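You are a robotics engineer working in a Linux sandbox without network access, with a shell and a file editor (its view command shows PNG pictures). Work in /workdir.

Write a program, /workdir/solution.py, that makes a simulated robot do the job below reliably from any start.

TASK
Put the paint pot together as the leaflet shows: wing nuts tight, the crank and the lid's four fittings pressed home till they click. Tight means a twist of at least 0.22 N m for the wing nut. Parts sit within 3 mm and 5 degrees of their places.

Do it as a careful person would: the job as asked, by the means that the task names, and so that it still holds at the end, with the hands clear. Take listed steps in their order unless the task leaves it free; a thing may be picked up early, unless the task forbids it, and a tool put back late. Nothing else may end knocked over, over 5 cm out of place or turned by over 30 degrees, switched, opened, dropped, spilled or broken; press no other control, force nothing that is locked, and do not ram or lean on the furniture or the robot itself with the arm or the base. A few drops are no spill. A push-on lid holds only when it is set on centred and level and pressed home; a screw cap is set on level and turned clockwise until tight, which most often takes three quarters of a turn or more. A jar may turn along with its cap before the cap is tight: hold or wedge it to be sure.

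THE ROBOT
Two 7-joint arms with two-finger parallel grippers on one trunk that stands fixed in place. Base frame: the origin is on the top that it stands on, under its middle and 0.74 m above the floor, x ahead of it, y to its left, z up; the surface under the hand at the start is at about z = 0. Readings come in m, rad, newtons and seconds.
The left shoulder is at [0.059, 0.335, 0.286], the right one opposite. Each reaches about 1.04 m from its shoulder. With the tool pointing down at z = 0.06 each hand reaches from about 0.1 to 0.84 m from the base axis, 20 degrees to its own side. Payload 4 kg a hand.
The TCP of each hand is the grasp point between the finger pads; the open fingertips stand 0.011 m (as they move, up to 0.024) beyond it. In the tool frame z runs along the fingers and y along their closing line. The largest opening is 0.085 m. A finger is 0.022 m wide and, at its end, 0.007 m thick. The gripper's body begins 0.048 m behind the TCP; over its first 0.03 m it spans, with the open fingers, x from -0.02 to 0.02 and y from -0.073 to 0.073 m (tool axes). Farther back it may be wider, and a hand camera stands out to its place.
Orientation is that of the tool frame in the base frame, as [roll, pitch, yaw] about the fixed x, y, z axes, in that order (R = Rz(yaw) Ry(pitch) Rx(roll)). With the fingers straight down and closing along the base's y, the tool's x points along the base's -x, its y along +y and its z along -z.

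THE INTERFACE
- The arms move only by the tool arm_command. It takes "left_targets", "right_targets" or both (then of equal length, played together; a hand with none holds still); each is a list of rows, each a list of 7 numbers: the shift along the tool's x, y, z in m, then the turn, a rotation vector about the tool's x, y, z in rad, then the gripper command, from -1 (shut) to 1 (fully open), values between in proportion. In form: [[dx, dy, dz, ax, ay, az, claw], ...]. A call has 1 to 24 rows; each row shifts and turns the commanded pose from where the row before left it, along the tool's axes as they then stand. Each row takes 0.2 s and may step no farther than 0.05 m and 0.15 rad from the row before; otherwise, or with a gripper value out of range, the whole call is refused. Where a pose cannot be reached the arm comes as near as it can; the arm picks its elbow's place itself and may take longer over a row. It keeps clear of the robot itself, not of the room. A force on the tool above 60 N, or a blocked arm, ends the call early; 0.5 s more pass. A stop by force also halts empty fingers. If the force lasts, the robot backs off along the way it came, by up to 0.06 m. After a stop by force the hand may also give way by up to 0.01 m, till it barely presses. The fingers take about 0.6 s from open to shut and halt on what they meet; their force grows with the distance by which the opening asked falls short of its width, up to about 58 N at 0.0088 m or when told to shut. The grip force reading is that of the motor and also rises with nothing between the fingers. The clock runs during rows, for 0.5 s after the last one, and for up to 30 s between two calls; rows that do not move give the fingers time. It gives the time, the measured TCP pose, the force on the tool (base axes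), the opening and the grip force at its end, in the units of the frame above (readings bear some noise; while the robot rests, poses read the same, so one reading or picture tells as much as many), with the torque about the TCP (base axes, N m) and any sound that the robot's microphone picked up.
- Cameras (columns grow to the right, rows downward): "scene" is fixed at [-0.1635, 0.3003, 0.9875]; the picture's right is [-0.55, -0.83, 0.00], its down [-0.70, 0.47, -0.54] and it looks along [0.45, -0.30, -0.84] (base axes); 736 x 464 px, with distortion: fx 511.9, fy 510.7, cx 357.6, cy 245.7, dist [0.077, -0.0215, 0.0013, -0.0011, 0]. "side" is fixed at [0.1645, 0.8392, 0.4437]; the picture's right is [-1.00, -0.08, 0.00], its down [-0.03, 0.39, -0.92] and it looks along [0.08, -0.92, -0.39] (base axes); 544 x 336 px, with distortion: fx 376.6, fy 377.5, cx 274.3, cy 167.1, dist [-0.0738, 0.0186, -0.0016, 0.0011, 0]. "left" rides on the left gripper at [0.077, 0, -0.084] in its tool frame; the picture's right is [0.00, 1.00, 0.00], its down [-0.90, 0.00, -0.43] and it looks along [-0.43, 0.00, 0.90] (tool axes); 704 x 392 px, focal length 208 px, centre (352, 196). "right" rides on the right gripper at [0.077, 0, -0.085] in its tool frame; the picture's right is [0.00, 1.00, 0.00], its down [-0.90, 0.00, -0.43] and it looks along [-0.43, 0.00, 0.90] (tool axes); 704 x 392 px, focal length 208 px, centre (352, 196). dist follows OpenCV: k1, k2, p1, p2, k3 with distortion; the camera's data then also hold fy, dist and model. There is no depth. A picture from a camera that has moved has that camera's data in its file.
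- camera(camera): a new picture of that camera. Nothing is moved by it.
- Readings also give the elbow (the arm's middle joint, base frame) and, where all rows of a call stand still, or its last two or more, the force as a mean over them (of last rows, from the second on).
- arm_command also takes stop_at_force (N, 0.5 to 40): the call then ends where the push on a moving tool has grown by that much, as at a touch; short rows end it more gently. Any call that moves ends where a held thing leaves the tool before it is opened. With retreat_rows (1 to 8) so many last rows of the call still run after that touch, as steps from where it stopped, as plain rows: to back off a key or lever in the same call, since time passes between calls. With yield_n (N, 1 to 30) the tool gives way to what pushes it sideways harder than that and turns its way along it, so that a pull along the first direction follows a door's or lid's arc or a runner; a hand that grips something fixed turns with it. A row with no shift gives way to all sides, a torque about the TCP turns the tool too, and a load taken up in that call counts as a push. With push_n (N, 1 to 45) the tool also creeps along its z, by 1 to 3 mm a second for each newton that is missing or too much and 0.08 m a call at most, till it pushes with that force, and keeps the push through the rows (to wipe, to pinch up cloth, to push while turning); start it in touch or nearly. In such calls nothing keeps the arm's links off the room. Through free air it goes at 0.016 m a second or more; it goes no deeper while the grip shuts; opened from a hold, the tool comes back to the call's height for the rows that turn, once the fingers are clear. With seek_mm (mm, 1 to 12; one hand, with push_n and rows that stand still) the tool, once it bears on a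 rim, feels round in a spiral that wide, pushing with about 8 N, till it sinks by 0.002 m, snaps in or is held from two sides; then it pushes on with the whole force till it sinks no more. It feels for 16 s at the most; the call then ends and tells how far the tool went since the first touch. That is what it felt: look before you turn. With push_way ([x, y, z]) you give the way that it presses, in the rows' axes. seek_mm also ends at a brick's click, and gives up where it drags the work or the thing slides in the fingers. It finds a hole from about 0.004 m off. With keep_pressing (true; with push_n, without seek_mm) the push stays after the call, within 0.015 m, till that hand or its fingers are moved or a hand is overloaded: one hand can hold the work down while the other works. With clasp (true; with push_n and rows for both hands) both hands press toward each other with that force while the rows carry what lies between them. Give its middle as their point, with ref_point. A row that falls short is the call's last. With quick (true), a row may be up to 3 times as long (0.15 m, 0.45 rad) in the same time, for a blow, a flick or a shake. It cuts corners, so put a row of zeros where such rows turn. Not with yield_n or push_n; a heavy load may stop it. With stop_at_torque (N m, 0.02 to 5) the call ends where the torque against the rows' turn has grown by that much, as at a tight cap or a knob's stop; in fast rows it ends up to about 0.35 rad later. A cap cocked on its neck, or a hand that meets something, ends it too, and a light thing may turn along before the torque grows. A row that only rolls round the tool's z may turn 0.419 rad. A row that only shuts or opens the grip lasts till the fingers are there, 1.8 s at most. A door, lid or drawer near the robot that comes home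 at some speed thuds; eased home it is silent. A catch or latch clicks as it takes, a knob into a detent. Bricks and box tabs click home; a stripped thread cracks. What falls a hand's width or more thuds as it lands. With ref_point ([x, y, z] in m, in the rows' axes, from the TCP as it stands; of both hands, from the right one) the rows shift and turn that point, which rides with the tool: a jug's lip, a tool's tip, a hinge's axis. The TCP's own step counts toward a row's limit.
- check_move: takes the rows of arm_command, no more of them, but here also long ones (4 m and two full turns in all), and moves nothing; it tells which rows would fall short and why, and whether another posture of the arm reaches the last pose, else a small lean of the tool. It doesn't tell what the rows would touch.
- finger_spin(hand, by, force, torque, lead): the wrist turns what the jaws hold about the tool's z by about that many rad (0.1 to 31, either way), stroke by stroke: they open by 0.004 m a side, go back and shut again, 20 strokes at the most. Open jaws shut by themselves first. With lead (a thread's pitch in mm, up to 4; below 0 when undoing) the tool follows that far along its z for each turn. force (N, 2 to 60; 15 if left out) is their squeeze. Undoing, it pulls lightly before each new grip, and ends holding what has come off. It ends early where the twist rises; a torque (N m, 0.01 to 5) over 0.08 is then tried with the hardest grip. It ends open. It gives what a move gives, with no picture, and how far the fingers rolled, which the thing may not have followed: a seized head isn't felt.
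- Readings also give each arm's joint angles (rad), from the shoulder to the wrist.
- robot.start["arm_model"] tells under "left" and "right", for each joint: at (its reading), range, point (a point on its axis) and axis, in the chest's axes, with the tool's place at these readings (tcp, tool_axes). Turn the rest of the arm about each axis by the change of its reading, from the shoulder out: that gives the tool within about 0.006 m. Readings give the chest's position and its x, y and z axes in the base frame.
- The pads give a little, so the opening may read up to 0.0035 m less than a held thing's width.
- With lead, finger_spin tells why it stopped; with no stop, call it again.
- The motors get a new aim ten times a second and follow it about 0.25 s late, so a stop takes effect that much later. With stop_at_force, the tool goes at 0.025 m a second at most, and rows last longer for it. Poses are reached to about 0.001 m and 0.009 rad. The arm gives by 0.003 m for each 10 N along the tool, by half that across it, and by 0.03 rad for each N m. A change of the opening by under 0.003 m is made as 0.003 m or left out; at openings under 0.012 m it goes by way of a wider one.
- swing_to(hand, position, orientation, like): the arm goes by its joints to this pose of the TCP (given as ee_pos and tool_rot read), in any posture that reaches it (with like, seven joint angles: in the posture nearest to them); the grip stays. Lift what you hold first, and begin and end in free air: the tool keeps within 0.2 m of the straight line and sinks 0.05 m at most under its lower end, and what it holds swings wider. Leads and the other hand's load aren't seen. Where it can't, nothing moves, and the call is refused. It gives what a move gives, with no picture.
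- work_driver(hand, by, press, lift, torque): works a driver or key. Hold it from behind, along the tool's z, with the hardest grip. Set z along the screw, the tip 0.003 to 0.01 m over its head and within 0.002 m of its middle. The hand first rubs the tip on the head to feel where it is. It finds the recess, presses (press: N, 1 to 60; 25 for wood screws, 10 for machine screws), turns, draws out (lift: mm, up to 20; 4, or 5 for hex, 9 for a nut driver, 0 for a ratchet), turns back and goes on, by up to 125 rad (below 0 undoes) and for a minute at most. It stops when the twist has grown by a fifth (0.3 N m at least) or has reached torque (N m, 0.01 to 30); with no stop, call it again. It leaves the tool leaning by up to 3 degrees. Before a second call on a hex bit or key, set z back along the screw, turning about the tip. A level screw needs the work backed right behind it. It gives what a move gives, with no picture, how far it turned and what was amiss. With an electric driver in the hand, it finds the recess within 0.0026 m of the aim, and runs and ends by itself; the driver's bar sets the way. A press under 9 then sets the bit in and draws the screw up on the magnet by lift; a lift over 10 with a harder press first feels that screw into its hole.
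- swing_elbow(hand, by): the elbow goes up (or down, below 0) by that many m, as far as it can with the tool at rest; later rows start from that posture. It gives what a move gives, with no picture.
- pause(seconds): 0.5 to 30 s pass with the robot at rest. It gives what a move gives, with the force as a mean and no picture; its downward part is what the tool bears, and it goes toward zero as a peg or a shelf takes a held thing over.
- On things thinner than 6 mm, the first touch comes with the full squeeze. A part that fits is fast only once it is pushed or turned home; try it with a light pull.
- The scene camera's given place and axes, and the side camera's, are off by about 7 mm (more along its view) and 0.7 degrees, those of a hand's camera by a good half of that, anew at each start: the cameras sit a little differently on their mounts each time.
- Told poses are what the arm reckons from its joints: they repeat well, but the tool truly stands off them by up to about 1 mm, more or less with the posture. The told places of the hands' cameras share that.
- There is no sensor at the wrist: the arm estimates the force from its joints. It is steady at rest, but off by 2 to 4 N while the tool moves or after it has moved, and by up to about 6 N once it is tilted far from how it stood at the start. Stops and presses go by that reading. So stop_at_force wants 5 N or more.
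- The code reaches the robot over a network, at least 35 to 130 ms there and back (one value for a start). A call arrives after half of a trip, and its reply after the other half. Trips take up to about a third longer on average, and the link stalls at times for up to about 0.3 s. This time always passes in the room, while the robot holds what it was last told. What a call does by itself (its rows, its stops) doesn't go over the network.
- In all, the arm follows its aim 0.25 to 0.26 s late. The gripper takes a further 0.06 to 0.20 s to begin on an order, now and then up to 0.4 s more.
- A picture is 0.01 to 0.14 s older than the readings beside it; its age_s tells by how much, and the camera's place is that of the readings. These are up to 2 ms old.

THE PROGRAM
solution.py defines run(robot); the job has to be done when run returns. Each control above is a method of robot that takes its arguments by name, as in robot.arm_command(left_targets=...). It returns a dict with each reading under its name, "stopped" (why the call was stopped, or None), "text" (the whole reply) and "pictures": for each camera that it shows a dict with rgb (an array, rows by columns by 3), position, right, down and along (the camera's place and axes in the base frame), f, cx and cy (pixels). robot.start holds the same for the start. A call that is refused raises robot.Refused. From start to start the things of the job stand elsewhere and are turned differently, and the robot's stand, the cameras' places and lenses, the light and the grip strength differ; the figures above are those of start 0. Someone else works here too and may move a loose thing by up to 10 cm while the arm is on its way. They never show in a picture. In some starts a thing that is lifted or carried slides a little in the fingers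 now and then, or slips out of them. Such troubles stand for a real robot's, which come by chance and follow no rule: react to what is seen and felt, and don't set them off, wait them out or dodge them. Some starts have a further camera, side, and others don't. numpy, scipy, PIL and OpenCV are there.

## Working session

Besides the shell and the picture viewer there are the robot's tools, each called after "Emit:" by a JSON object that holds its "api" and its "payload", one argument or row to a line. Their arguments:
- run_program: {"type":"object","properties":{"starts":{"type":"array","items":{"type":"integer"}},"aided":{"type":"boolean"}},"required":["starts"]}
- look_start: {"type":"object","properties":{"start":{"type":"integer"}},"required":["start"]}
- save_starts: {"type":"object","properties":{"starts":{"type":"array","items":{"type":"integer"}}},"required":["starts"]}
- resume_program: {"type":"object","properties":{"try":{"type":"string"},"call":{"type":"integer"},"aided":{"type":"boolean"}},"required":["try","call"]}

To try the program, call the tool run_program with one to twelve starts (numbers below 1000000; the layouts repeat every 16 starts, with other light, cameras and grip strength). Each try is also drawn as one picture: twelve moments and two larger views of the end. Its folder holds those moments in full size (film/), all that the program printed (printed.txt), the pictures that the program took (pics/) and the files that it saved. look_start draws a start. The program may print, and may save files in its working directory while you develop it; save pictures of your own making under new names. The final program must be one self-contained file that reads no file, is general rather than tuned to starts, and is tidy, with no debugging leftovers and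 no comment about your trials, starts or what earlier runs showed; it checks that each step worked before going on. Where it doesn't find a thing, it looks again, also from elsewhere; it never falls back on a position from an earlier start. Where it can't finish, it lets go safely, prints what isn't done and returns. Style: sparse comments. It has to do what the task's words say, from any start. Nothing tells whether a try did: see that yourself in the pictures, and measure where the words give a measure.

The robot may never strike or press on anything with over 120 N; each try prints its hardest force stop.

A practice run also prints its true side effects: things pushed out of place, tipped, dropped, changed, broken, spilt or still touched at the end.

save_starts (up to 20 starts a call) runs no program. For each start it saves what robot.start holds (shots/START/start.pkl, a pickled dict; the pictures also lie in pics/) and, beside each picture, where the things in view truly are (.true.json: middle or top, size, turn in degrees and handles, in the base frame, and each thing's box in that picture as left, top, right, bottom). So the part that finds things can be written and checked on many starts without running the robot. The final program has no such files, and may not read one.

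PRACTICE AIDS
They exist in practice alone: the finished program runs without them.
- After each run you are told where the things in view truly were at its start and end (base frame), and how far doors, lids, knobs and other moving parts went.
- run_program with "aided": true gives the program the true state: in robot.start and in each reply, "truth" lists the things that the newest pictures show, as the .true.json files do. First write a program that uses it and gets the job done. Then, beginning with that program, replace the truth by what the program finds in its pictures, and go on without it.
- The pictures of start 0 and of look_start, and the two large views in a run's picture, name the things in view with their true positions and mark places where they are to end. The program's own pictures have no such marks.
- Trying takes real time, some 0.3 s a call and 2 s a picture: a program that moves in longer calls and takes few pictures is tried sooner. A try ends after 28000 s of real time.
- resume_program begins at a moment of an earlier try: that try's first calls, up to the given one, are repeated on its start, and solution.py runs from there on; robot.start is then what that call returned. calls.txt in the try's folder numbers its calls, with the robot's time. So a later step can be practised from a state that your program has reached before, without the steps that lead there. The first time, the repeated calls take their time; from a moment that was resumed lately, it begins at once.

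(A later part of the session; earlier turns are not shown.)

Emit:
{"api": "run_program", "payload": {
  "starts": [4,5,6,7,8,9,10,11,12,13,14,15],
  "aided": true
}}

```text
start 4: the program ran to its end; ended at 2033 s after 957 calls; force stops 0; side effects: none; picture: runs/028_start4/film.png
truly, at the start (base frame, m): pot liner middle [0.455, -0.345, 0.061], turned -90.0 degrees; paint stirrer middle [0.161, -0.027, 0.077], turned -67.0 degrees; lid gasket middle [0.3, -0.475, 0.025], turned -90.0 degrees; pot lid middle [0.43, 0.085, 0.04], turned -90.0 degrees; nylon washer middle [0.245, 0.005, 0.023], turned -90.0 degrees; nylon washer middle [0.245, 0.06, 0.023], turned -90.0 degrees; nylon washer middle [0.245, 0.115, 0.023], turned -90.0 degrees; wing nut middle [0.399, 0.284, 0.02], turned -8.0 degrees; wing nut middle [0.191, 0.056, 0.01], turned -176.0 degrees; wing nut middle [0.243, -0.199, 0.02], turned -31.0 degrees; pressure gauge middle [0.232, 0.229, 0.032], turned 146.0 degrees; relief valve middle [0.503, 0.288, 0.02], turned -115.0 degrees; air coupler middle [0.202, 0.177, 0.021], turned -166.0 degrees; pickup tube middle [0.455, -0.485, 0.072], turned -90.0 degrees; stirrer crank middle [0.292, 0.316, 0.021], turned -118.0 degrees; paint pot middle [0.37, -0.145, 0.078], turned -90.0 degrees
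truly, at the end (base frame, m): pot liner middle [0.37, -0.145, 0.069], turned -89.0 degrees; paint stirrer middle [0.37, -0.145, 0.101], turned -90.0 degrees; lid gasket middle [0.37, -0.144, 0.115], turned 54.0 degrees; pot lid middle [0.369, -0.145, 0.136], turned -89.0 degrees; nylon washer middle [0.413, -0.208, 0.126], turned -52.0 degrees; nylon washer middle [0.294, -0.145, 0.126], turned -90.0 degrees; nylon washer middle [0.413, -0.083, 0.126], turned -90.0 degrees; wing nut middle [0.293, -0.144, 0.139], turned 8.0 degrees; wing nut middle [0.413, -0.082, 0.138], turned 50.0 degrees; wing nut middle [0.413, -0.207, 0.138], turned -57.0 degrees; pressure gauge middle [0.416, -0.144, 0.143], turned 49.0 degrees; relief valve middle [0.333, -0.12, 0.141], turned 174.0 degrees; air coupler middle [0.347, -0.185, 0.143], turned 73.0 degrees; pickup tube middle [0.367, -0.101, 0.104], turned 15.0 degrees; stirrer crank middle [0.292, 0.316, 0.021], turned -118.0 degrees; paint pot middle [0.369, -0.145, 0.078], turned -90.0 degrees
151 gasket: the gasket slipped out of the fingers
889 no hand reaches the gauge
889 no hand reaches the gauge
889 no hand reaches the gauge
889 Gave up: no hand reaches the gauge. Not done: gauge, crank.
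steps done 14 t 2033.0 cpu 161

start 5: the program ran to its end; ended at 1419 s after 694 calls; force stops 0; side effects: pot nut1 is still touched; picture: runs/028_start5/film.png
truly, at the start (base frame, m): pot liner middle [0.405, -0.345, 0.061], turned -90.0 degrees; paint stirrer middle [0.226, -0.348, 0.089], turned -151.0 degrees; lid gasket middle [0.25, -0.475, 0.025], turned -90.0 degrees; pot lid middle [0.38, 0.085, 0.04], turned -90.0 degrees; nylon washer middle [0.195, 0.005, 0.023], turned -90.0 degrees; nylon washer middle [0.195, 0.06, 0.023], turned -90.0 degrees; nylon washer middle [0.195, 0.115, 0.023], turned -90.0 degrees; wing nut middle [0.2, 0.155, 0.02], turned -178.0 degrees; wing nut middle [0.226, 0.316, 0.02], turned -74.0 degrees; wing nut middle [0.183, -0.137, 0.02], turned 171.0 degrees; pressure gauge middle [0.168, 0.24, 0.032], turned 75.0 degrees; relief valve middle [0.339, 0.324, 0.02], turned -159.0 degrees; air coupler middle [0.268, 0.267, 0.021], turned 79.0 degrees; pickup tube middle [0.405, -0.485, 0.072], turned -90.0 degrees; stirrer crank middle [0.409, 0.318, 0.021], turned -46.0 degrees; leaflet middle [0.602, -0.145, 0.145], turned -90.0 degrees
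truly, at the end (base frame, m): pot liner middle [0.365, -0.168, 0.069], turned -88.0 degrees; paint stirrer middle [0.365, -0.168, 0.101], turned -148.0 degrees; lid gasket middle [0.365, -0.167, 0.115], turned -131.0 degrees; pot lid middle [0.364, -0.168, 0.136], turned -120.0 degrees; nylon washer middle [0.433, -0.135, 0.126], turned -68.0 degrees; nylon washer middle [0.371, -0.243, 0.126], turned -90.0 degrees; nylon washer middle [0.298, -0.13, 0.126], turned -147.0 degrees; wing nut middle [0.37, -0.398, 0.432], turned -12.0 degrees; wing nut middle [0.486, -0.054, 0.019], turned 45.0 degrees; wing nut middle [0.298, -0.129, 0.14], turned 0.0 degrees; pressure gauge middle [0.168, 0.24, 0.032], turned 75.0 degrees; relief valve middle [0.339, 0.326, 0.02], turned 126.0 degrees; air coupler middle [0.262, 0.269, 0.021], turned 165.0 degrees; pickup tube middle [0.405, -0.485, 0.072], turned -90.0 degrees; stirrer crank middle [0.409, 0.318, 0.021], turned -46.0 degrees
483 nut 2: the nut 2 slipped out of the fingers
620 nut 2: the nut 2 slipped out of the fingers
693 Gave up: the nut 2 isn't in its place. Not done: nut 2, nut 3, tightening the wing nuts, tube, coupl
steps done 8 t 1419.0 cpu 203

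start 6: the program ran to its end; ended at 2054 s after 953 calls; force stops 0; side effects: none; picture: runs/028_start6/film.png
truly, at the start (base frame, m): pot liner middle [0.381, -0.266, 0.061], turned 100.0 degrees; paint stirrer middle [0.219, -0.094, 0.089], turned 94.0 degrees; lid gasket middle [0.3, -0.425, 0.025], turned -90.0 degrees; pot lid middle [0.43, 0.135, 0.04], turned -90.0 degrees; nylon washer middle [0.245, 0.055, 0.023], turned -90.0 degrees; nylon washer middle [0.245, 0.11, 0.023], turned -90.0 degrees; nylon washer middle [0.245, 0.165, 0.023], turned -90.0 degrees; wing nut middle [0.288, 0.351, 0.02], turned 41.0 degrees; wing nut middle [0.388, 0.333, 0.02], turned 25.0 degrees; wing nut middle [0.304, 0.285, 0.02], turned -160.0 degrees; pressure gauge middle [0.146, 0.108, 0.02], turned 67.0 degrees; relief valve middle [0.445, 0.261, 0.02], turned 70.0 degrees; air coupler middle [0.484, 0.379, 0.021], turned 147.0 degrees; pickup tube middle [0.455, -0.435, 0.072], turned -90.0 degrees; stirrer crank middle [0.233, 0.228, 0.021], turned -38.0 degrees; paint pot middle [0.37, -0.095, 0.078], turned -90.0 degrees
truly, at the end (base frame, m): pot liner middle [0.368, -0.096, 0.069], turned 109.0 degrees; paint stirrer middle [0.369, -0.095, 0.101], turned 94.0 degrees; lid gasket middle [0.369, -0.096, 0.115], turned -72.0 degrees; pot lid middle [0.368, -0.095, 0.136], turned -89.0 degrees; nylon washer middle [0.411, -0.032, 0.126], turned -139.0 degrees; nylon washer middle [0.414, -0.157, 0.126], turned -38.0 degrees; nylon washer middle [0.293, -0.097, 0.126], turned -89.0 degrees; wing nut middle [0.411, -0.033, 0.138], turned 47.0 degrees; wing nut middle [0.293, -0.098, 0.138], turned 107.0 degrees; wing nut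 middle [0.414, -0.157, 0.138], turned 167.0 degrees; pressure gauge middle [0.146, 0.108, 0.02], turned 67.0 degrees; relief valve middle [0.446, 0.261, 0.02], turned 70.0 degrees; air coupler middle [0.346, -0.136, 0.143], turned 171.0 degrees; pickup tube middle [0.366, -0.052, 0.104], turned 13.0 degrees; stirrer crank middle [0.233, 0.228, 0.021], turned -38.0 degrees; paint pot middle [0.369, -0.096, 0.078], turned -89.0 degrees
346 nut 1: the fingers missed the nut 1
382 nut 1: the fingers met something on their way to the nut 1
397 nut 1: the fingers met something on their way to the nut 1
804 valve: no hand reaches the valve
813 valve: no hand reaches the valve
821 valve: no hand reaches the valve
steps done 13 t 2054.0 cpu 203

start 7: the program ran to its end; ended at 2171 s after 979 calls; force stops 0; side effects: none; picture: runs/028_start7/film.png
truly, at the start (base frame, m): pot liner middle [0.209, -0.2, 0.061], turned 2.0 degrees; paint stirrer middle [0.221, -0.075, 0.089], turned -134.0 degrees; lid gasket middle [0.3, -0.375, 0.025], turned -90.0 degrees; pot lid middle [0.43, 0.185, 0.04], turned -90.0 degrees; nylon washer middle [0.245, 0.105, 0.023], turned -90.0 degrees; nylon washer middle [0.245, 0.16, 0.023], turned -90.0 degrees; nylon washer middle [0.245, 0.215, 0.023], turned -90.0 degrees; wing nut middle [0.236, 0.369, 0.02], turned 88.0 degrees; wing nut middle [0.151, 0.036, 0.008], turned 50.0 degrees; wing nut middle [0.298, 0.145, 0.02], turned -77.0 degrees; pressure gauge middle [0.431, 0.432, 0.032], turned 5.0 degrees; relief valve middle [0.158, 0.292, 0.008], turned 78.0 degrees; air coupler middle [0.302, 0.238, 0.021], turned -162.0 degrees; pickup tube middle [0.455, -0.385, 0.072], turned -90.0 degrees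; stirrer crank middle [0.155, 0.227, 0.009], turned 142.0 degrees; paint pot middle [0.37, -0.045, 0.078], turned -90.0 degrees
truly, at the end (base frame, m): pot liner middle [0.371, -0.042, 0.069], turned 40.0 degrees; paint stirrer middle [0.371, -0.043, 0.101], turned -133.0 degrees; lid gasket middle [0.371, -0.043, 0.115], turned 61.0 degrees; pot lid middle [0.371, -0.044, 0.136], turned -92.0 degrees; nylon washer middle [0.417, 0.017, 0.126], turned -49.0 degrees; nylon washer middle [0.413, -0.107, 0.126], turned -74.0 degrees; nylon washer middle [0.296, -0.041, 0.126], turned -104.0 degrees; wing nut middle [0.417, 0.018, 0.138], turned -61.0 degrees; wing nut middle [0.412, -0.107, 0.138], turned -109.0 degrees; wing nut middle [0.295, -0.04, 0.138], turned 28.0 degrees; pressure gauge middle [0.431, 0.432, 0.032], turned 5.0 degrees; relief valve middle [0.158, 0.292, 0.008], turned 78.0 degrees; air coupler middle [0.298, 0.244, 0.021], turned 130.0 degrees; pickup tube middle [0.371, 0.0, 0.104], turned 1.0 degrees; stirrer crank middle [0.155, 0.227, 0.009], turned 142.0 degrees; paint pot middle [0.371, -0.043, 0.078], turned -92.0 degrees
210 gasket: no hand reaches the gasket
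564 nut 3: the nut 3 slipped out of the fingers
799 the tube didn't click
853 the tube didn't click
907 the tube didn't click
907 Gave up: the tube didn't click. Not done: tube, coupler, valve, gauge, crank.
steps done 11 t 2170.6 cpu 274

start 8: the program ran to its end; ended at 2030 s after 941 calls; force stops 0; side effects: none; picture: runs/028_start8/film.png
truly, at the start (base frame, m): pot liner middle [0.463, -0.256, 0.061], turned -175.0 degrees; paint stirrer middle [0.215, -0.301, 0.089], turned -21.0 degrees; lid gasket middle [0.3, -0.425, 0.025], turned -90.0 degrees; pot lid middle [0.43, 0.135, 0.04], turned -90.0 degrees; nylon washer middle [0.245, 0.055, 0.023], turned -90.0 degrees; nylon washer middle [0.245, 0.11, 0.023], turned -90.0 degrees; nylon washer middle [0.245, 0.165, 0.023], turned -90.0 degrees; wing nut middle [0.226, 0.229, 0.02], turned 120.0 degrees; wing nut middle [0.505, -0.105, 0.02], turned -64.0 degrees; wing nut middle [0.176, 0.137, 0.008], turned -18.0 degrees; pressure gauge middle [0.446, 0.365, 0.032], turned 88.0 degrees; relief valve middle [0.302, 0.034, 0.02], turned 16.0 degrees; air coupler middle [0.503, 0.355, 0.021], turned -39.0 degrees; pickup tube middle [0.455, -0.435, 0.072], turned -90.0 degrees; stirrer crank middle [0.303, 0.228, 0.021], turned 50.0 degrees; paint pot middle [0.37, -0.095, 0.078], turned -90.0 degrees
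truly, at the end (base frame, m): pot liner middle [0.368, -0.094, 0.069], turned -175.0 degrees; paint stirrer middle [0.369, -0.093, 0.101], turned -15.0 degrees; lid gasket middle [0.369, -0.093, 0.115], turned -150.0 degrees; pot lid middle [0.369, -0.094, 0.136], turned -92.0 degrees; nylon washer middle [0.414, -0.032, 0.126], turned -76.0 degrees; nylon washer middle [0.293, -0.091, 0.126], turned -63.0 degrees; nylon washer middle [0.41, -0.157, 0.126], turned -139.0 degrees; wing nut middle [0.41, -0.157, 0.138], turned -74.0 degrees; wing nut middle [0.414, -0.032, 0.138], turned 48.0 degrees; wing nut middle [0.293, -0.091, 0.138], turned 101.0 degrees; pressure gauge middle [0.415, -0.095, 0.143], turned 84.0 degrees; relief valve middle [0.334, -0.068, 0.141], turned 45.0 degrees; air coupler middle [0.345, -0.133, 0.143], turned -135.0 degrees; pickup tube middle [0.369, -0.05, 0.104], turned -24.0 degrees; stirrer crank middle [0.303, 0.228, 0.021], turned 50.0 degrees; paint pot middle [0.369, -0.093, 0.078], turned -92.0 degrees
376 nut 1: the fingers met something on their way to the nut 1
867 no hand reaches the gauge
867 no hand reaches the gauge
867 no hand reaches the gauge
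867 Gave up: no hand reaches the gauge. Not done: gauge, crank.
steps done 14 t 2029.5 cpu 164

start 9: the program ran to its end; ended at 419 s after 179 calls; force stops 0; side effects: none; picture: runs/028_start9/film.png
truly, at the start (base frame, m): pot liner middle [0.376, -0.267, 0.061], turned -13.0 degrees; paint stirrer middle [0.037, -0.143, 0.017], turned 85.0 degrees; lid gasket middle [0.25, -0.425, 0.025], turned -90.0 degrees; pot lid middle [0.38, 0.135, 0.04], turned -90.0 degrees; nylon washer middle [0.195, 0.055, 0.023], turned -90.0 degrees; nylon washer middle [0.195, 0.11, 0.023], turned -90.0 degrees; nylon washer middle [0.195, 0.165, 0.023], turned -90.0 degrees; wing nut middle [0.144, 0.041, 0.011], turned 120.0 degrees; wing nut middle [0.238, 0.215, 0.02], turned -174.0 degrees; wing nut middle [0.1, 0.128, 0.008], turned 140.0 degrees; pressure gauge middle [0.188, 0.335, 0.032], turned 161.0 degrees; relief valve middle [0.259, 0.089, 0.02], turned 180.0 degrees; air coupler middle [0.181, 0.252, 0.021], turned -150.0 degrees; pickup tube middle [0.405, -0.435, 0.072], turned -90.0 degrees; stirrer crank middle [0.36, 0.394, 0.015], turned -61.0 degrees; paint pot middle [0.32, -0.095, 0.078], turned -90.0 degrees
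truly, at the end (base frame, m): pot liner middle [0.321, -0.095, 0.069], turned 48.0 degrees; paint stirrer middle [0.037, -0.143, 0.017], turned 85.0 degrees; lid gasket middle [0.25, -0.425, 0.025], turned -90.0 degrees; pot lid middle [0.38, 0.135, 0.04], turned -90.0 degrees; nylon washer middle [0.195, 0.055, 0.023], turned -90.0 degrees; nylon washer middle [0.195, 0.11, 0.023], turned -90.0 degrees; nylon washer middle [0.195, 0.165, 0.023], turned -90.0 degrees; wing nut middle [0.144, 0.041, 0.011], turned 120.0 degrees; wing nut middle [0.238, 0.215, 0.02], turned -174.0 degrees; wing nut middle [0.1, 0.128, 0.008], turned 140.0 degrees; pressure gauge middle [0.188, 0.335, 0.032], turned 161.0 degrees; relief valve middle [0.259, 0.089, 0.02], turned 180.0 degrees; air coupler middle [0.181, 0.252, 0.021], turned -150.0 degrees; pickup tube middle [0.405, -0.435, 0.072], turned -90.0 degrees; stirrer crank middle [0.36, 0.394, 0.015], turned -61.0 degrees
104 stirrer: no free way for the left arm
112 stirrer: no free way for the right arm
121 stirrer: no free way for the right arm
129 stirrer: no free way for the left arm
137 stirrer: no free way for the right arm
145 stirrer: no free way for the left arm
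steps done 1 t 419.2 cpu 95

start 10: the program ran to its end; ended at 2077 s after 955 calls; force stops 0; side effects: none; picture: runs/028_start10/film.png
truly, at the start (base frame, m): pot liner middle [0.434, -0.225, 0.061], turned -95.0 degrees; paint stirrer middle [0.23, -0.052, 0.089], turned -179.0 degrees; lid gasket middle [0.3, -0.375, 0.025], turned -90.0 degrees; pot lid middle [0.43, 0.185, 0.04], turned -90.0 degrees; nylon washer middle [0.245, 0.105, 0.023], turned -90.0 degrees; nylon washer middle [0.245, 0.16, 0.023], turned -90.0 degrees; nylon washer middle [0.244, 0.215, 0.023], turned -91.0 degrees; wing nut middle [0.205, 0.312, 0.019], turned -159.0 degrees; wing nut middle [0.257, 0.273, 0.02], turned 70.0 degrees; wing nut middle [0.222, 0.057, 0.02], turned 100.0 degrees; pressure gauge middle [0.152, 0.25, 0.02], turned -12.0 degrees; relief valve middle [0.167, 0.139, 0.008], turned 25.0 degrees; air coupler middle [0.274, 0.201, 0.021], turned -128.0 degrees; pickup tube middle [0.455, -0.385, 0.072], turned -90.0 degrees; stirrer crank middle [0.256, 0.39, 0.021], turned 14.0 degrees; paint pot middle [0.37, -0.045, 0.078], turned -90.0 degrees
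truly, at the end (base frame, m): pot liner middle [0.368, -0.047, 0.069], turned -56.0 degrees; paint stirrer middle [0.368, -0.048, 0.101], turned -139.0 degrees; lid gasket middle [0.368, -0.047, 0.115], turned 44.0 degrees; pot lid middle [0.368, -0.047, 0.136], turned -89.0 degrees; nylon washer middle [0.411, 0.016, 0.126], turned -116.0 degrees; nylon washer middle [0.293, -0.049, 0.126], turned -94.0 degrees; nylon washer middle [0.413, -0.108, 0.126], turned -90.0 degrees; wing nut middle [0.41, 0.016, 0.138], turned 127.0 degrees; wing nut middle [0.413, -0.109, 0.138], turned 78.0 degrees; wing nut middle [0.292, -0.049, 0.139], turned 75.0 degrees; pressure gauge middle [0.414, -0.047, 0.143], turned 13.0 degrees; relief valve middle [0.331, -0.023, 0.141], turned 174.0 degrees; air coupler middle [0.346, -0.087, 0.143], turned -165.0 degrees; pickup tube middle [0.366, -0.003, 0.104], turned 8.0 degrees; stirrer crank middle [0.256, 0.39, 0.021], turned 14.0 degrees; paint pot middle [0.368, -0.047, 0.078], turned -89.0 degrees
421 nut 2: the fingers missed the nut 2
441 nut 2: the fingers missed the nut 2
875 no hand reaches the gauge
875 no hand reaches the gauge
875 no hand reaches the gauge
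875 Gave up: no hand reaches the gauge. Not done: gauge, crank.
steps done 14 t 2077.1 cpu 184

start 11: the program ran to its end; ended at 1908 s after 850 calls; force stops 0; side effects: none; picture: runs/028_start11/film.png
truly, at the start (base frame, m): pot liner middle [0.466, -0.36, 0.061], turned -54.0 degrees; paint stirrer middle [0.247, -0.327, 0.089], turned -155.0 degrees; lid gasket middle [0.3, -0.475, 0.025], turned -90.0 degrees; pot lid middle [0.43, 0.085, 0.04], turned -90.0 degrees; nylon washer middle [0.245, 0.005, 0.023], turned -90.0 degrees; nylon washer middle [0.245, 0.06, 0.023], turned -90.0 degrees; nylon washer middle [0.245, 0.115, 0.023], turned -90.0 degrees; wing nut middle [0.224, -0.12, 0.02], turned 26.0 degrees; wing nut middle [0.162, -0.195, 0.008], turned 157.0 degrees; wing nut middle [0.436, 0.326, 0.02], turned -88.0 degrees; pressure gauge middle [0.235, 0.181, 0.032], turned 100.0 degrees; relief valve middle [0.219, 0.228, 0.02], turned -125.0 degrees; air coupler middle [0.289, 0.196, 0.021], turned 78.0 degrees; pickup tube middle [0.455, -0.485, 0.072], turned -90.0 degrees; stirrer crank middle [0.301, 0.008, 0.021], turned -74.0 degrees; paint pot middle [0.37, -0.145, 0.078], turned -90.0 degrees
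truly, at the end (base frame, m): pot liner middle [0.37, -0.146, 0.069], turned -47.0 degrees; paint stirrer middle [0.37, -0.146, 0.101], turned -101.0 degrees; lid gasket middle [0.371, -0.146, 0.115], turned -74.0 degrees; pot lid middle [0.371, -0.146, 0.136], turned -90.0 degrees; nylon washer middle [0.294, -0.145, 0.126], turned -68.0 degrees; nylon washer middle [0.413, -0.208, 0.126], turned -174.0 degrees; nylon washer middle [0.413, -0.084, 0.126], turned -151.0 degrees; wing nut middle [0.414, -0.083, 0.138], turned 37.0 degrees; wing nut middle [0.294, -0.145, 0.139], turned -85.0 degrees; wing nut middle [0.413, -0.208, 0.138], turned -68.0 degrees; pressure gauge middle [0.235, 0.181, 0.032], turned 100.0 degrees; relief valve middle [0.217, 0.23, 0.02], turned 160.0 degrees; air coupler middle [0.284, 0.197, 0.021], turned 165.0 degrees; pickup tube middle [0.369, -0.102, 0.104], turned -150.0 degrees; stirrer crank middle [0.301, 0.008, 0.021], turned -74.0 degrees; paint pot middle [0.37, -0.145, 0.078], turned -90.0 degrees
691 coupler: no hand reaches the coupler
700 coupler: no hand reaches the coupler
709 coupler: no hand reaches the coupler
717 coupler: no hand reaches the coupler
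725 coupler: no hand reaches the coupler
733 coupler: no hand reaches the coupler
steps done 12 t 1907.8 cpu 196

start 12: the program ran to its end; ended at 2064 s after 1159 calls; force stops 0; side effects: none; picture: runs/028_start12/film.png
truly, at the start (base frame, m): pot liner middle [0.459, -0.279, 0.061], turned 146.0 degrees; paint stirrer middle [0.17, -0.225, 0.077], turned 84.0 degrees; lid gasket middle [0.3, -0.375, 0.025], turned -90.0 degrees; pot lid middle [0.43, 0.185, 0.04], turned -90.0 degrees; nylon washer middle [0.245, 0.105, 0.023], turned -90.0 degrees; nylon washer middle [0.245, 0.16, 0.023], turned -90.0 degrees; nylon washer middle [0.245, 0.215, 0.023], turned -90.0 degrees; wing nut middle [0.17, 0.081, 0.008], turned 171.0 degrees; wing nut middle [0.182, 0.138, 0.008], turned -159.0 degrees; wing nut middle [0.183, 0.247, 0.008], turned -65.0 degrees; pressure gauge middle [0.479, 0.4, 0.032], turned -51.0 degrees; relief valve middle [0.311, 0.42, 0.02], turned -147.0 degrees; air coupler middle [0.275, 0.262, 0.021], turned -122.0 degrees; pickup tube middle [0.455, -0.385, 0.072], turned -90.0 degrees; stirrer crank middle [0.376, 0.389, 0.021], turned -22.0 degrees; paint pot middle [0.37, -0.045, 0.078], turned -90.0 degrees
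truly, at the end (base frame, m): pot liner middle [0.364, -0.048, 0.069], turned -163.0 degrees; paint stirrer middle [0.365, -0.049, 0.101], turned 138.0 degrees; lid gasket middle [0.363, -0.048, 0.115], turned 49.0 degrees; pot lid middle [0.432, 0.184, 0.04], turned -91.0 degrees; nylon washer middle [0.245, 0.105, 0.023], turned -90.0 degrees; nylon washer middle [0.245, 0.16, 0.023], turned -90.0 degrees; nylon washer middle [0.245, 0.215, 0.023], turned -90.0 degrees; wing nut middle [0.17, 0.081, 0.008], turned 171.0 degrees; wing nut middle [0.182, 0.138, 0.008], turned -159.0 degrees; wing nut middle [0.183, 0.247, 0.008], turned -65.0 degrees; pressure gauge middle [0.479, 0.4, 0.032], turned -51.0 degrees; relief valve middle [0.31, 0.422, 0.02], turned 138.0 degrees; air coupler middle [0.27, 0.265, 0.021], turned 150.0 degrees; pickup tube middle [0.455, -0.385, 0.072], turned -90.0 degrees; stirrer crank middle [0.377, 0.389, 0.021], turned -22.0 degrees
261 lid: the lid wouldn't go in
374 lid: the lid wouldn't go in
474 lid: the lid wouldn't go in
560 lid: the lid has turned in the fingers
651 lid: the lid wouldn't go in
753 lid: the lid wouldn't go in
steps done 3 t 2064.4 cpu 186

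start 13: the program ran to its end; ended at 1942 s after 869 calls; force stops 0; side effects: none; picture: runs/028_start13/film.png
truly, at the start (base frame, m): pot liner middle [0.458, -0.266, 0.061], turned -119.0 degrees; paint stirrer middle [0.221, -0.042, 0.089], turned -63.0 degrees; lid gasket middle [0.3, -0.375, 0.025], turned -90.0 degrees; pot lid middle [0.43, 0.185, 0.04], turned -90.0 degrees; nylon washer middle [0.245, 0.105, 0.023], turned -90.0 degrees; nylon washer middle [0.245, 0.16, 0.023], turned -90.0 degrees; nylon washer middle [0.245, 0.215, 0.023], turned -90.0 degrees; wing nut middle [0.333, -0.186, 0.02], turned 81.0 degrees; wing nut middle [0.242, 0.057, 0.02], turned -6.0 degrees; wing nut middle [0.159, 0.219, 0.008], turned -100.0 degrees; pressure gauge middle [0.183, 0.144, 0.02], turned 9.0 degrees; relief valve middle [0.253, 0.41, 0.02], turned 121.0 degrees; air coupler middle [0.441, 0.425, 0.021], turned 30.0 degrees; pickup tube middle [0.455, -0.385, 0.072], turned -90.0 degrees; stirrer crank middle [0.158, 0.061, 0.009], turned -129.0 degrees; paint pot middle [0.37, -0.045, 0.078], turned -90.0 degrees
truly, at the end (base frame, m): pot liner middle [0.371, -0.046, 0.069], turned -92.0 degrees; paint stirrer middle [0.371, -0.045, 0.101], turned -60.0 degrees; lid gasket middle [0.37, -0.046, 0.115], turned -57.0 degrees; pot lid middle [0.37, -0.045, 0.136], turned -90.0 degrees; nylon washer middle [0.413, 0.016, 0.126], turned -109.0 degrees; nylon washer middle [0.294, -0.045, 0.126], turned -97.0 degrees; nylon washer middle [0.413, -0.108, 0.126], turned -159.0 degrees; wing nut middle [0.413, 0.017, 0.138], turned 43.0 degrees; wing nut middle [0.414, -0.108, 0.138], turned -177.0 degrees; wing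 nut middle [0.294, -0.046, 0.138], turned -31.0 degrees; pressure gauge middle [0.416, -0.045, 0.143], turned 39.0 degrees; relief valve middle [0.333, -0.021, 0.141], turned -121.0 degrees; air coupler middle [0.347, -0.085, 0.143], turned 152.0 degrees; pickup tube middle [0.368, -0.001, 0.104], turned -75.0 degrees; stirrer crank middle [0.158, 0.061, 0.009], turned -129.0 degrees; paint pot middle [0.37, -0.046, 0.078], turned -90.0 degrees
809 no hand reaches the gauge
809 no hand reaches the gauge
809 no hand reaches the gauge
809 Gave up: no hand reaches the gauge. Not done: gauge, crank.
steps done 14 t 1941.9 cpu 141

start 14: the program ran to its end; ended at 2040 s after 1173 calls; force stops 0; side effects: none; picture: runs/028_start14/film.png
truly, at the start (base frame, m): pot liner middle [0.415, -0.315, 0.061], turned 109.0 degrees; paint stirrer middle [0.287, -0.277, 0.089], turned -172.0 degrees; lid gasket middle [0.25, -0.425, 0.025], turned -90.0 degrees; pot lid middle [0.38, 0.135, 0.04], turned -90.0 degrees; nylon washer middle [0.195, 0.055, 0.023], turned -90.0 degrees; nylon washer middle [0.195, 0.11, 0.023], turned -90.0 degrees; nylon washer middle [0.195, 0.165, 0.023], turned -90.0 degrees; wing nut middle [0.101, -0.051, 0.008], turned 104.0 degrees; wing nut middle [0.166, 0.345, 0.02], turned -56.0 degrees; wing nut middle [0.198, -0.077, 0.02], turned -79.0 degrees; pressure gauge middle [0.425, 0.404, 0.014], turned 9.0 degrees; relief valve middle [0.184, 0.289, 0.02], turned -107.0 degrees; air coupler middle [0.413, 0.325, 0.021], turned -114.0 degrees; pickup tube middle [0.405, -0.435, 0.072], turned -90.0 degrees; stirrer crank middle [0.358, 0.333, 0.021], turned -152.0 degrees; paint pot middle [0.32, -0.095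, 0.078], turned -90.0 degrees
truly, at the end (base frame, m): pot liner middle [0.318, -0.094, 0.069], turned 154.0 degrees; paint stirrer middle [0.319, -0.094, 0.101], turned -157.0 degrees; lid gasket middle [0.317, -0.093, 0.115], turned 64.0 degrees; pot lid middle [0.382, 0.133, 0.04], turned -84.0 degrees; nylon washer middle [0.195, 0.055, 0.023], turned -90.0 degrees; nylon washer middle [0.195, 0.11, 0.023], turned -90.0 degrees; nylon washer middle [0.195, 0.165, 0.023], turned -90.0 degrees; wing nut middle [0.101, -0.051, 0.008], turned 104.0 degrees; wing nut middle [0.166, 0.344, 0.02], turned -56.0 degrees; wing nut middle [0.198, -0.077, 0.02], turned -79.0 degrees; pressure gauge middle [0.425, 0.404, 0.014], turned 9.0 degrees; relief valve middle [0.186, 0.287, 0.02], turned -106.0 degrees; air coupler middle [0.414, 0.325, 0.021], turned -114.0 degrees; pickup tube middle [0.405, -0.435, 0.072], turned -90.0 degrees; stirrer crank middle [0.358, 0.333, 0.021], turned -152.0 degrees
244 lid: the lid has turned in the fingers
333 lid: the lid wouldn't go in
447 lid: the lid wouldn't go in
552 lid: the lid wouldn't go in
658 lid: the lid wouldn't go in
759 lid: the lid wouldn't go in
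steps done 3 t 2040.4 cpu 184

start 15: the program ran to its end; ended at 1268 s after 636 calls; force stops 0; side effects: none; picture: runs/028_start15/film.png
truly, at the start (base frame, m): pot liner middle [0.42, -0.31, 0.061], turned 85.0 degrees; paint stirrer middle [0.223, -0.274, 0.089], turned 106.0 degrees; lid gasket middle [0.3, -0.475, 0.025], turned -90.0 degrees; pot lid middle [0.43, 0.085, 0.04], turned -90.0 degrees; nylon washer middle [0.245, 0.005, 0.023], turned -90.0 degrees; nylon washer middle [0.245, 0.06, 0.023], turned -90.0 degrees; nylon washer middle [0.245, 0.115, 0.023], turned -90.0 degrees; wing nut middle [0.257, -0.041, 0.02], turned -79.0 degrees; wing nut middle [0.184, 0.12, 0.009], turned 117.0 degrees; wing nut middle [0.414, 0.3, 0.02], turned -97.0 degrees; pressure gauge middle [0.125, 0.179, 0.02], turned 106.0 degrees; relief valve middle [0.283, 0.048, 0.02], turned 143.0 degrees; air coupler middle [0.471, 0.289, 0.021], turned -165.0 degrees; pickup tube middle [0.455, -0.485, 0.072], turned -90.0 degrees; stirrer crank middle [0.18, 0.036, 0.011], turned -48.0 degrees; paint pot middle [0.37, -0.145, 0.078], turned -90.0 degrees
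truly, at the end (base frame, m): pot liner middle [0.37, -0.146, 0.069], turned 87.0 degrees; paint stirrer middle [0.37, -0.147, 0.101], turned 111.0 degrees; lid gasket middle [0.37, -0.145, 0.115], turned -179.0 degrees; pot lid middle [0.37, -0.146, 0.136], turned -90.0 degrees; nylon washer middle [0.413, -0.208, 0.126], turned -140.0 degrees; nylon washer middle [0.414, -0.083, 0.126], turned -116.0 degrees; nylon washer middle [0.294, -0.146, 0.126], turned -115.0 degrees; wing nut middle [0.257, -0.041, 0.02], turned -79.0 degrees; wing nut middle [0.401, -0.069, 0.136], turned 109.0 degrees; wing nut middle [0.294, -0.145, 0.14], turned 32.0 degrees; pressure gauge middle [0.125, 0.179, 0.02], turned 106.0 degrees; relief valve middle [0.283, 0.048, 0.02], turned 142.0 degrees; air coupler middle [0.471, 0.289, 0.021], turned -165.0 degrees; pickup tube middle [0.455, -0.485, 0.072], turned -90.0 degrees; stirrer crank middle [0.18, 0.036, 0.011], turned -49.0 degrees
345 nut 1: the nut 1 slipped out of the fingers
515 nut 2: the nut 2 isn't seen well in the fingers
524 nut 2: the nut 2 isn't seen well in the fingers
537 nut 2: the nut 2 isn't seen well in the fingers
538 no place to lay the nut 2 down
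547 nut 2: the nut 2 isn't seen well in the fingers
steps done 8 t 1268.2 cpu 168
```

```bash
cd /workdir; ls; cat tmp/opt.py; wc -l src/*; grep LADDER runs/028_*/log.txt | cut -c1-220 | head -80
```

```text
__pycache__
bak
build.sh
calls.py
dbg.py
dev.py
harvest.py
lg.sh
m1.py
m2.py
meas.py
pics
rp.py
runs
see.py
shots
solution.py
src
start0
sub.py
tmp
tools.py
G.stop=None
def experiment(cell):
    work(cell)
    if cell.done>=11:
        nut=cell.parts['nut 1']
        for torque,by in ((0.22,-0.3),(0.33,1.5),(0.45,1.5),(0.6,1.5),(0.8,1.5),(1.1,1.5)):
            arm,goal=hover_over(cell,nut,lambda _:np.pi+0.3); go_round(arm,nut,goal)
            st=arm.order("finger_spin",hand=arm.name,by=by,force=20,torque=torque,lead=1.25*np.sign(by))
            log('LADDER',torque,by,[l for l in cell.state['text'].split('\n') if not l.startswith(('left_','right_','chest','t:'))])
            arm.line(rise(0.05)@arm.tool)
        hover_over(cell,nut,lambda _:1)
   228 src/a_geometry.py
   118 src/b_models.py
   450 src/c_vision.py
   325 src/d_arm.py
    91 src/d_plan.py
   258 src/e_cell.py
   382 src/f_handle.py
   217 src/g_job.py
  2069 total
runs/028_start10/log.txt: 890  1946  183 LADDER 0.22 -0.3 ['fingers rolled: -0.017', 'strokes: 2', 'stopped: the twist at the wrist rose to the torque asked for']
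runs/028_start10/log.txt: 899  1964  183 LADDER 0.33 1.5 ['fingers rolled: 0.017', 'strokes: 2', 'stopped: the twist at the wrist rose to the torque asked for']
runs/028_start10/log.txt: 908  1982  183 LADDER 0.45 1.5 ['fingers rolled: 0.017', 'strokes: 2', 'stopped: the twist at the wrist rose to the torque asked for']
runs/028_start10/log.txt: 917  2007  183 LADDER 0.6 1.5 ['fingers rolled: 0.733', 'strokes: 1', 'stopped: the grip shut on nothing']
runs/028_start10/log.txt: 931  2028  184 LADDER 0.8 1.5 ['fingers rolled: 1.501', 'strokes: 2']
runs/028_start10/log.txt: 945  2065  184 LADDER 1.1 1.5 ['fingers rolled: 0.733', 'strokes: 1', 'stopped: the grip shut on nothing']
runs/028_start11/log.txt: 779  1763  195 LADDER 0.22 -0.3 ['fingers rolled: -0.017', 'strokes: 2', 'stopped: the twist at the wrist rose to the torque asked for']
runs/028_start11/log.txt: 789  1783  195 LADDER 0.33 1.5 ['fingers rolled: 0.0', 'strokes: 2', 'stopped: the twist at the wrist rose to the torque asked for']
runs/028_start11/log.txt: 799  1802  196 LADDER 0.45 1.5 ['fingers rolled: 0.0', 'strokes: 2', 'stopped: the twist at the wrist rose to the torque asked for']
runs/028_start11/log.txt: 809  1828  196 LADDER 0.6 1.5 ['fingers rolled: 0.733', 'strokes: 1', 'stopped: the grip shut on nothing']
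runs/028_start11/log.txt: 824  1852  196 LADDER 0.8 1.5 ['fingers rolled: 1.501', 'strokes: 2']
runs/028_start11/log.txt: 839  1890  196 LADDER 1.1 1.5 ['fingers rolled: 0.733', 'strokes: 1', 'stopped: the grip shut on nothing']
runs/028_start13/log.txt: 819  1845  140 LADDER 0.22 -0.3 ['fingers rolled: 0.0', 'strokes: 2', 'stopped: the twist at the wrist rose to the torque asked for']
runs/028_start13/log.txt: 828  1864  141 LADDER 0.33 1.5 ['fingers rolled: 0.017', 'strokes: 2', 'stopped: the twist at the wrist rose to the torque asked for']
runs/028_start13/log.txt: 837  1882  141 LADDER 0.45 1.5 ['fingers rolled: 0.017', 'strokes: 2', 'stopped: the twist at the wrist rose to the torque asked for']
runs/028_start13/log.txt: 846  1901  141 LADDER 0.6 1.5 ['fingers rolled: 0.017', 'strokes: 2', 'stopped: the twist at the wrist rose to the torque asked for']
runs/028_start13/log.txt: 855  1916  141 LADDER 0.8 1.5 ['fingers rolled: 1.501', 'strokes: 2']
runs/028_start13/log.txt: 864  1935  141 LADDER 1.1 1.5 ['fingers rolled: 1.501', 'strokes: 2']
runs/028_start4/log.txt: 899  1921  160 LADDER 0.22 -0.3 ['fingers rolled: -0.017', 'strokes: 2', 'stopped: the twist at the wrist rose to the torque asked for']
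runs/028_start4/log.txt: 908  1939  160 LADDER 0.33 1.5 ['fingers rolled: 0.017', 'strokes: 2', 'stopped: the twist at the wrist rose to the torque asked for']
runs/028_start4/log.txt: 917  1957  160 LADDER 0.45 1.5 ['fingers rolled: 0.017', 'strokes: 2', 'stopped: the twist at the wrist rose to the torque asked for']
runs/028_start4/log.txt: 926  1975  160 LADDER 0.6 1.5 ['fingers rolled: 0.017', 'strokes: 2', 'stopped: the twist at the wrist rose to the torque asked for']
runs/028_start4/log.txt: 935  1990  160 LADDER 0.8 1.5 ['fingers rolled: 1.501', 'strokes: 2']
runs/028_start4/log.txt: 948  2021  161 LADDER 1.1 1.5 ['fingers rolled: 0.716', 'strokes: 1', 'stopped: the grip shut on nothing']
runs/028_start6/log.txt: 894  1947  202 LADDER 0.22 -0.3 ['fingers rolled: 0.0', 'strokes: 2', 'stopped: the twist at the wrist rose to the torque asked for']
runs/028_start6/log.txt: 903  1965  202 LADDER 0.33 1.5 ['fingers rolled: 0.0', 'strokes: 2', 'stopped: the twist at the wrist rose to the torque asked for']
runs/028_start6/log.txt: 912  1984  202 LADDER 0.45 1.5 ['fingers rolled: 0.017', 'strokes: 2', 'stopped: the twist at the wrist rose to the torque asked for']
runs/028_start6/log.txt: 921  2002  203 LADDER 0.6 1.5 ['fingers rolled: 0.017', 'strokes: 2', 'stopped: the twist at the wrist rose to the torque asked for']
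runs/028_start6/log.txt: 930  2018  203 LADDER 0.8 1.5 ['fingers rolled: 1.501', 'strokes: 2']
runs/028_start6/log.txt: 944  2044  203 LADDER 1.1 1.5 ['fingers rolled: 1.501', 'strokes: 2']
runs/028_start7/log.txt: 920  2061  273 LADDER 0.22 -0.3 ['fingers rolled: -0.017', 'strokes: 2', 'stopped: the twist at the wrist rose to the torque asked for']
runs/028_start7/log.txt: 929  2080  273 LADDER 0.33 1.5 ['fingers rolled: 0.122', 'strokes: 2', 'stopped: the twist at the wrist rose to the torque asked for']
runs/028_start7/log.txt: 942  2099  273 LADDER 0.45 1.5 ['fingers rolled: 1.501', 'strokes: 2']
runs/028_start7/log.txt: 951  2122  273 LADDER 0.6 1.5 ['fingers rolled: 0.017', 'strokes: 2', 'stopped: the twist at the wrist rose to the torque asked for']
runs/028_start7/log.txt: 960  2137  273 LADDER 0.8 1.5 ['fingers rolled: 1.501', 'strokes: 2']
runs/028_start7/log.txt: 969  2156  273 LADDER 1.1 1.5 ['fingers rolled: 1.501', 'strokes: 2']
runs/028_start8/log.txt: 879  1908  163 LADDER 0.22 -0.3 ['fingers rolled: -0.017', 'strokes: 2', 'stopped: the twist at the wrist rose to the torque asked for']
runs/028_start8/log.txt: 888  1926  163 LADDER 0.33 1.5 ['fingers rolled: 0.017', 'strokes: 2', 'stopped: the twist at the wrist rose to the torque asked for']
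runs/028_start8/log.txt: 897  1944  163 LADDER 0.45 1.5 ['fingers rolled: 0.017', 'strokes: 2', 'stopped: the twist at the wrist rose to the torque asked for']
runs/028_start8/log.txt: 906  1976  163 LADDER 0.6 1.5 ['fingers rolled: 0.646', 'strokes: 2', 'stopped: the grip shut on nothing']
runs/028_start8/log.txt: 919  1996  164 LADDER 0.8 1.5 ['fingers rolled: 1.501', 'strokes: 2']
runs/028_start8/log.txt: 932  2019  164 LADDER 1.1 1.5 ['fingers rolled: 1.501', 'strokes: 2']
```

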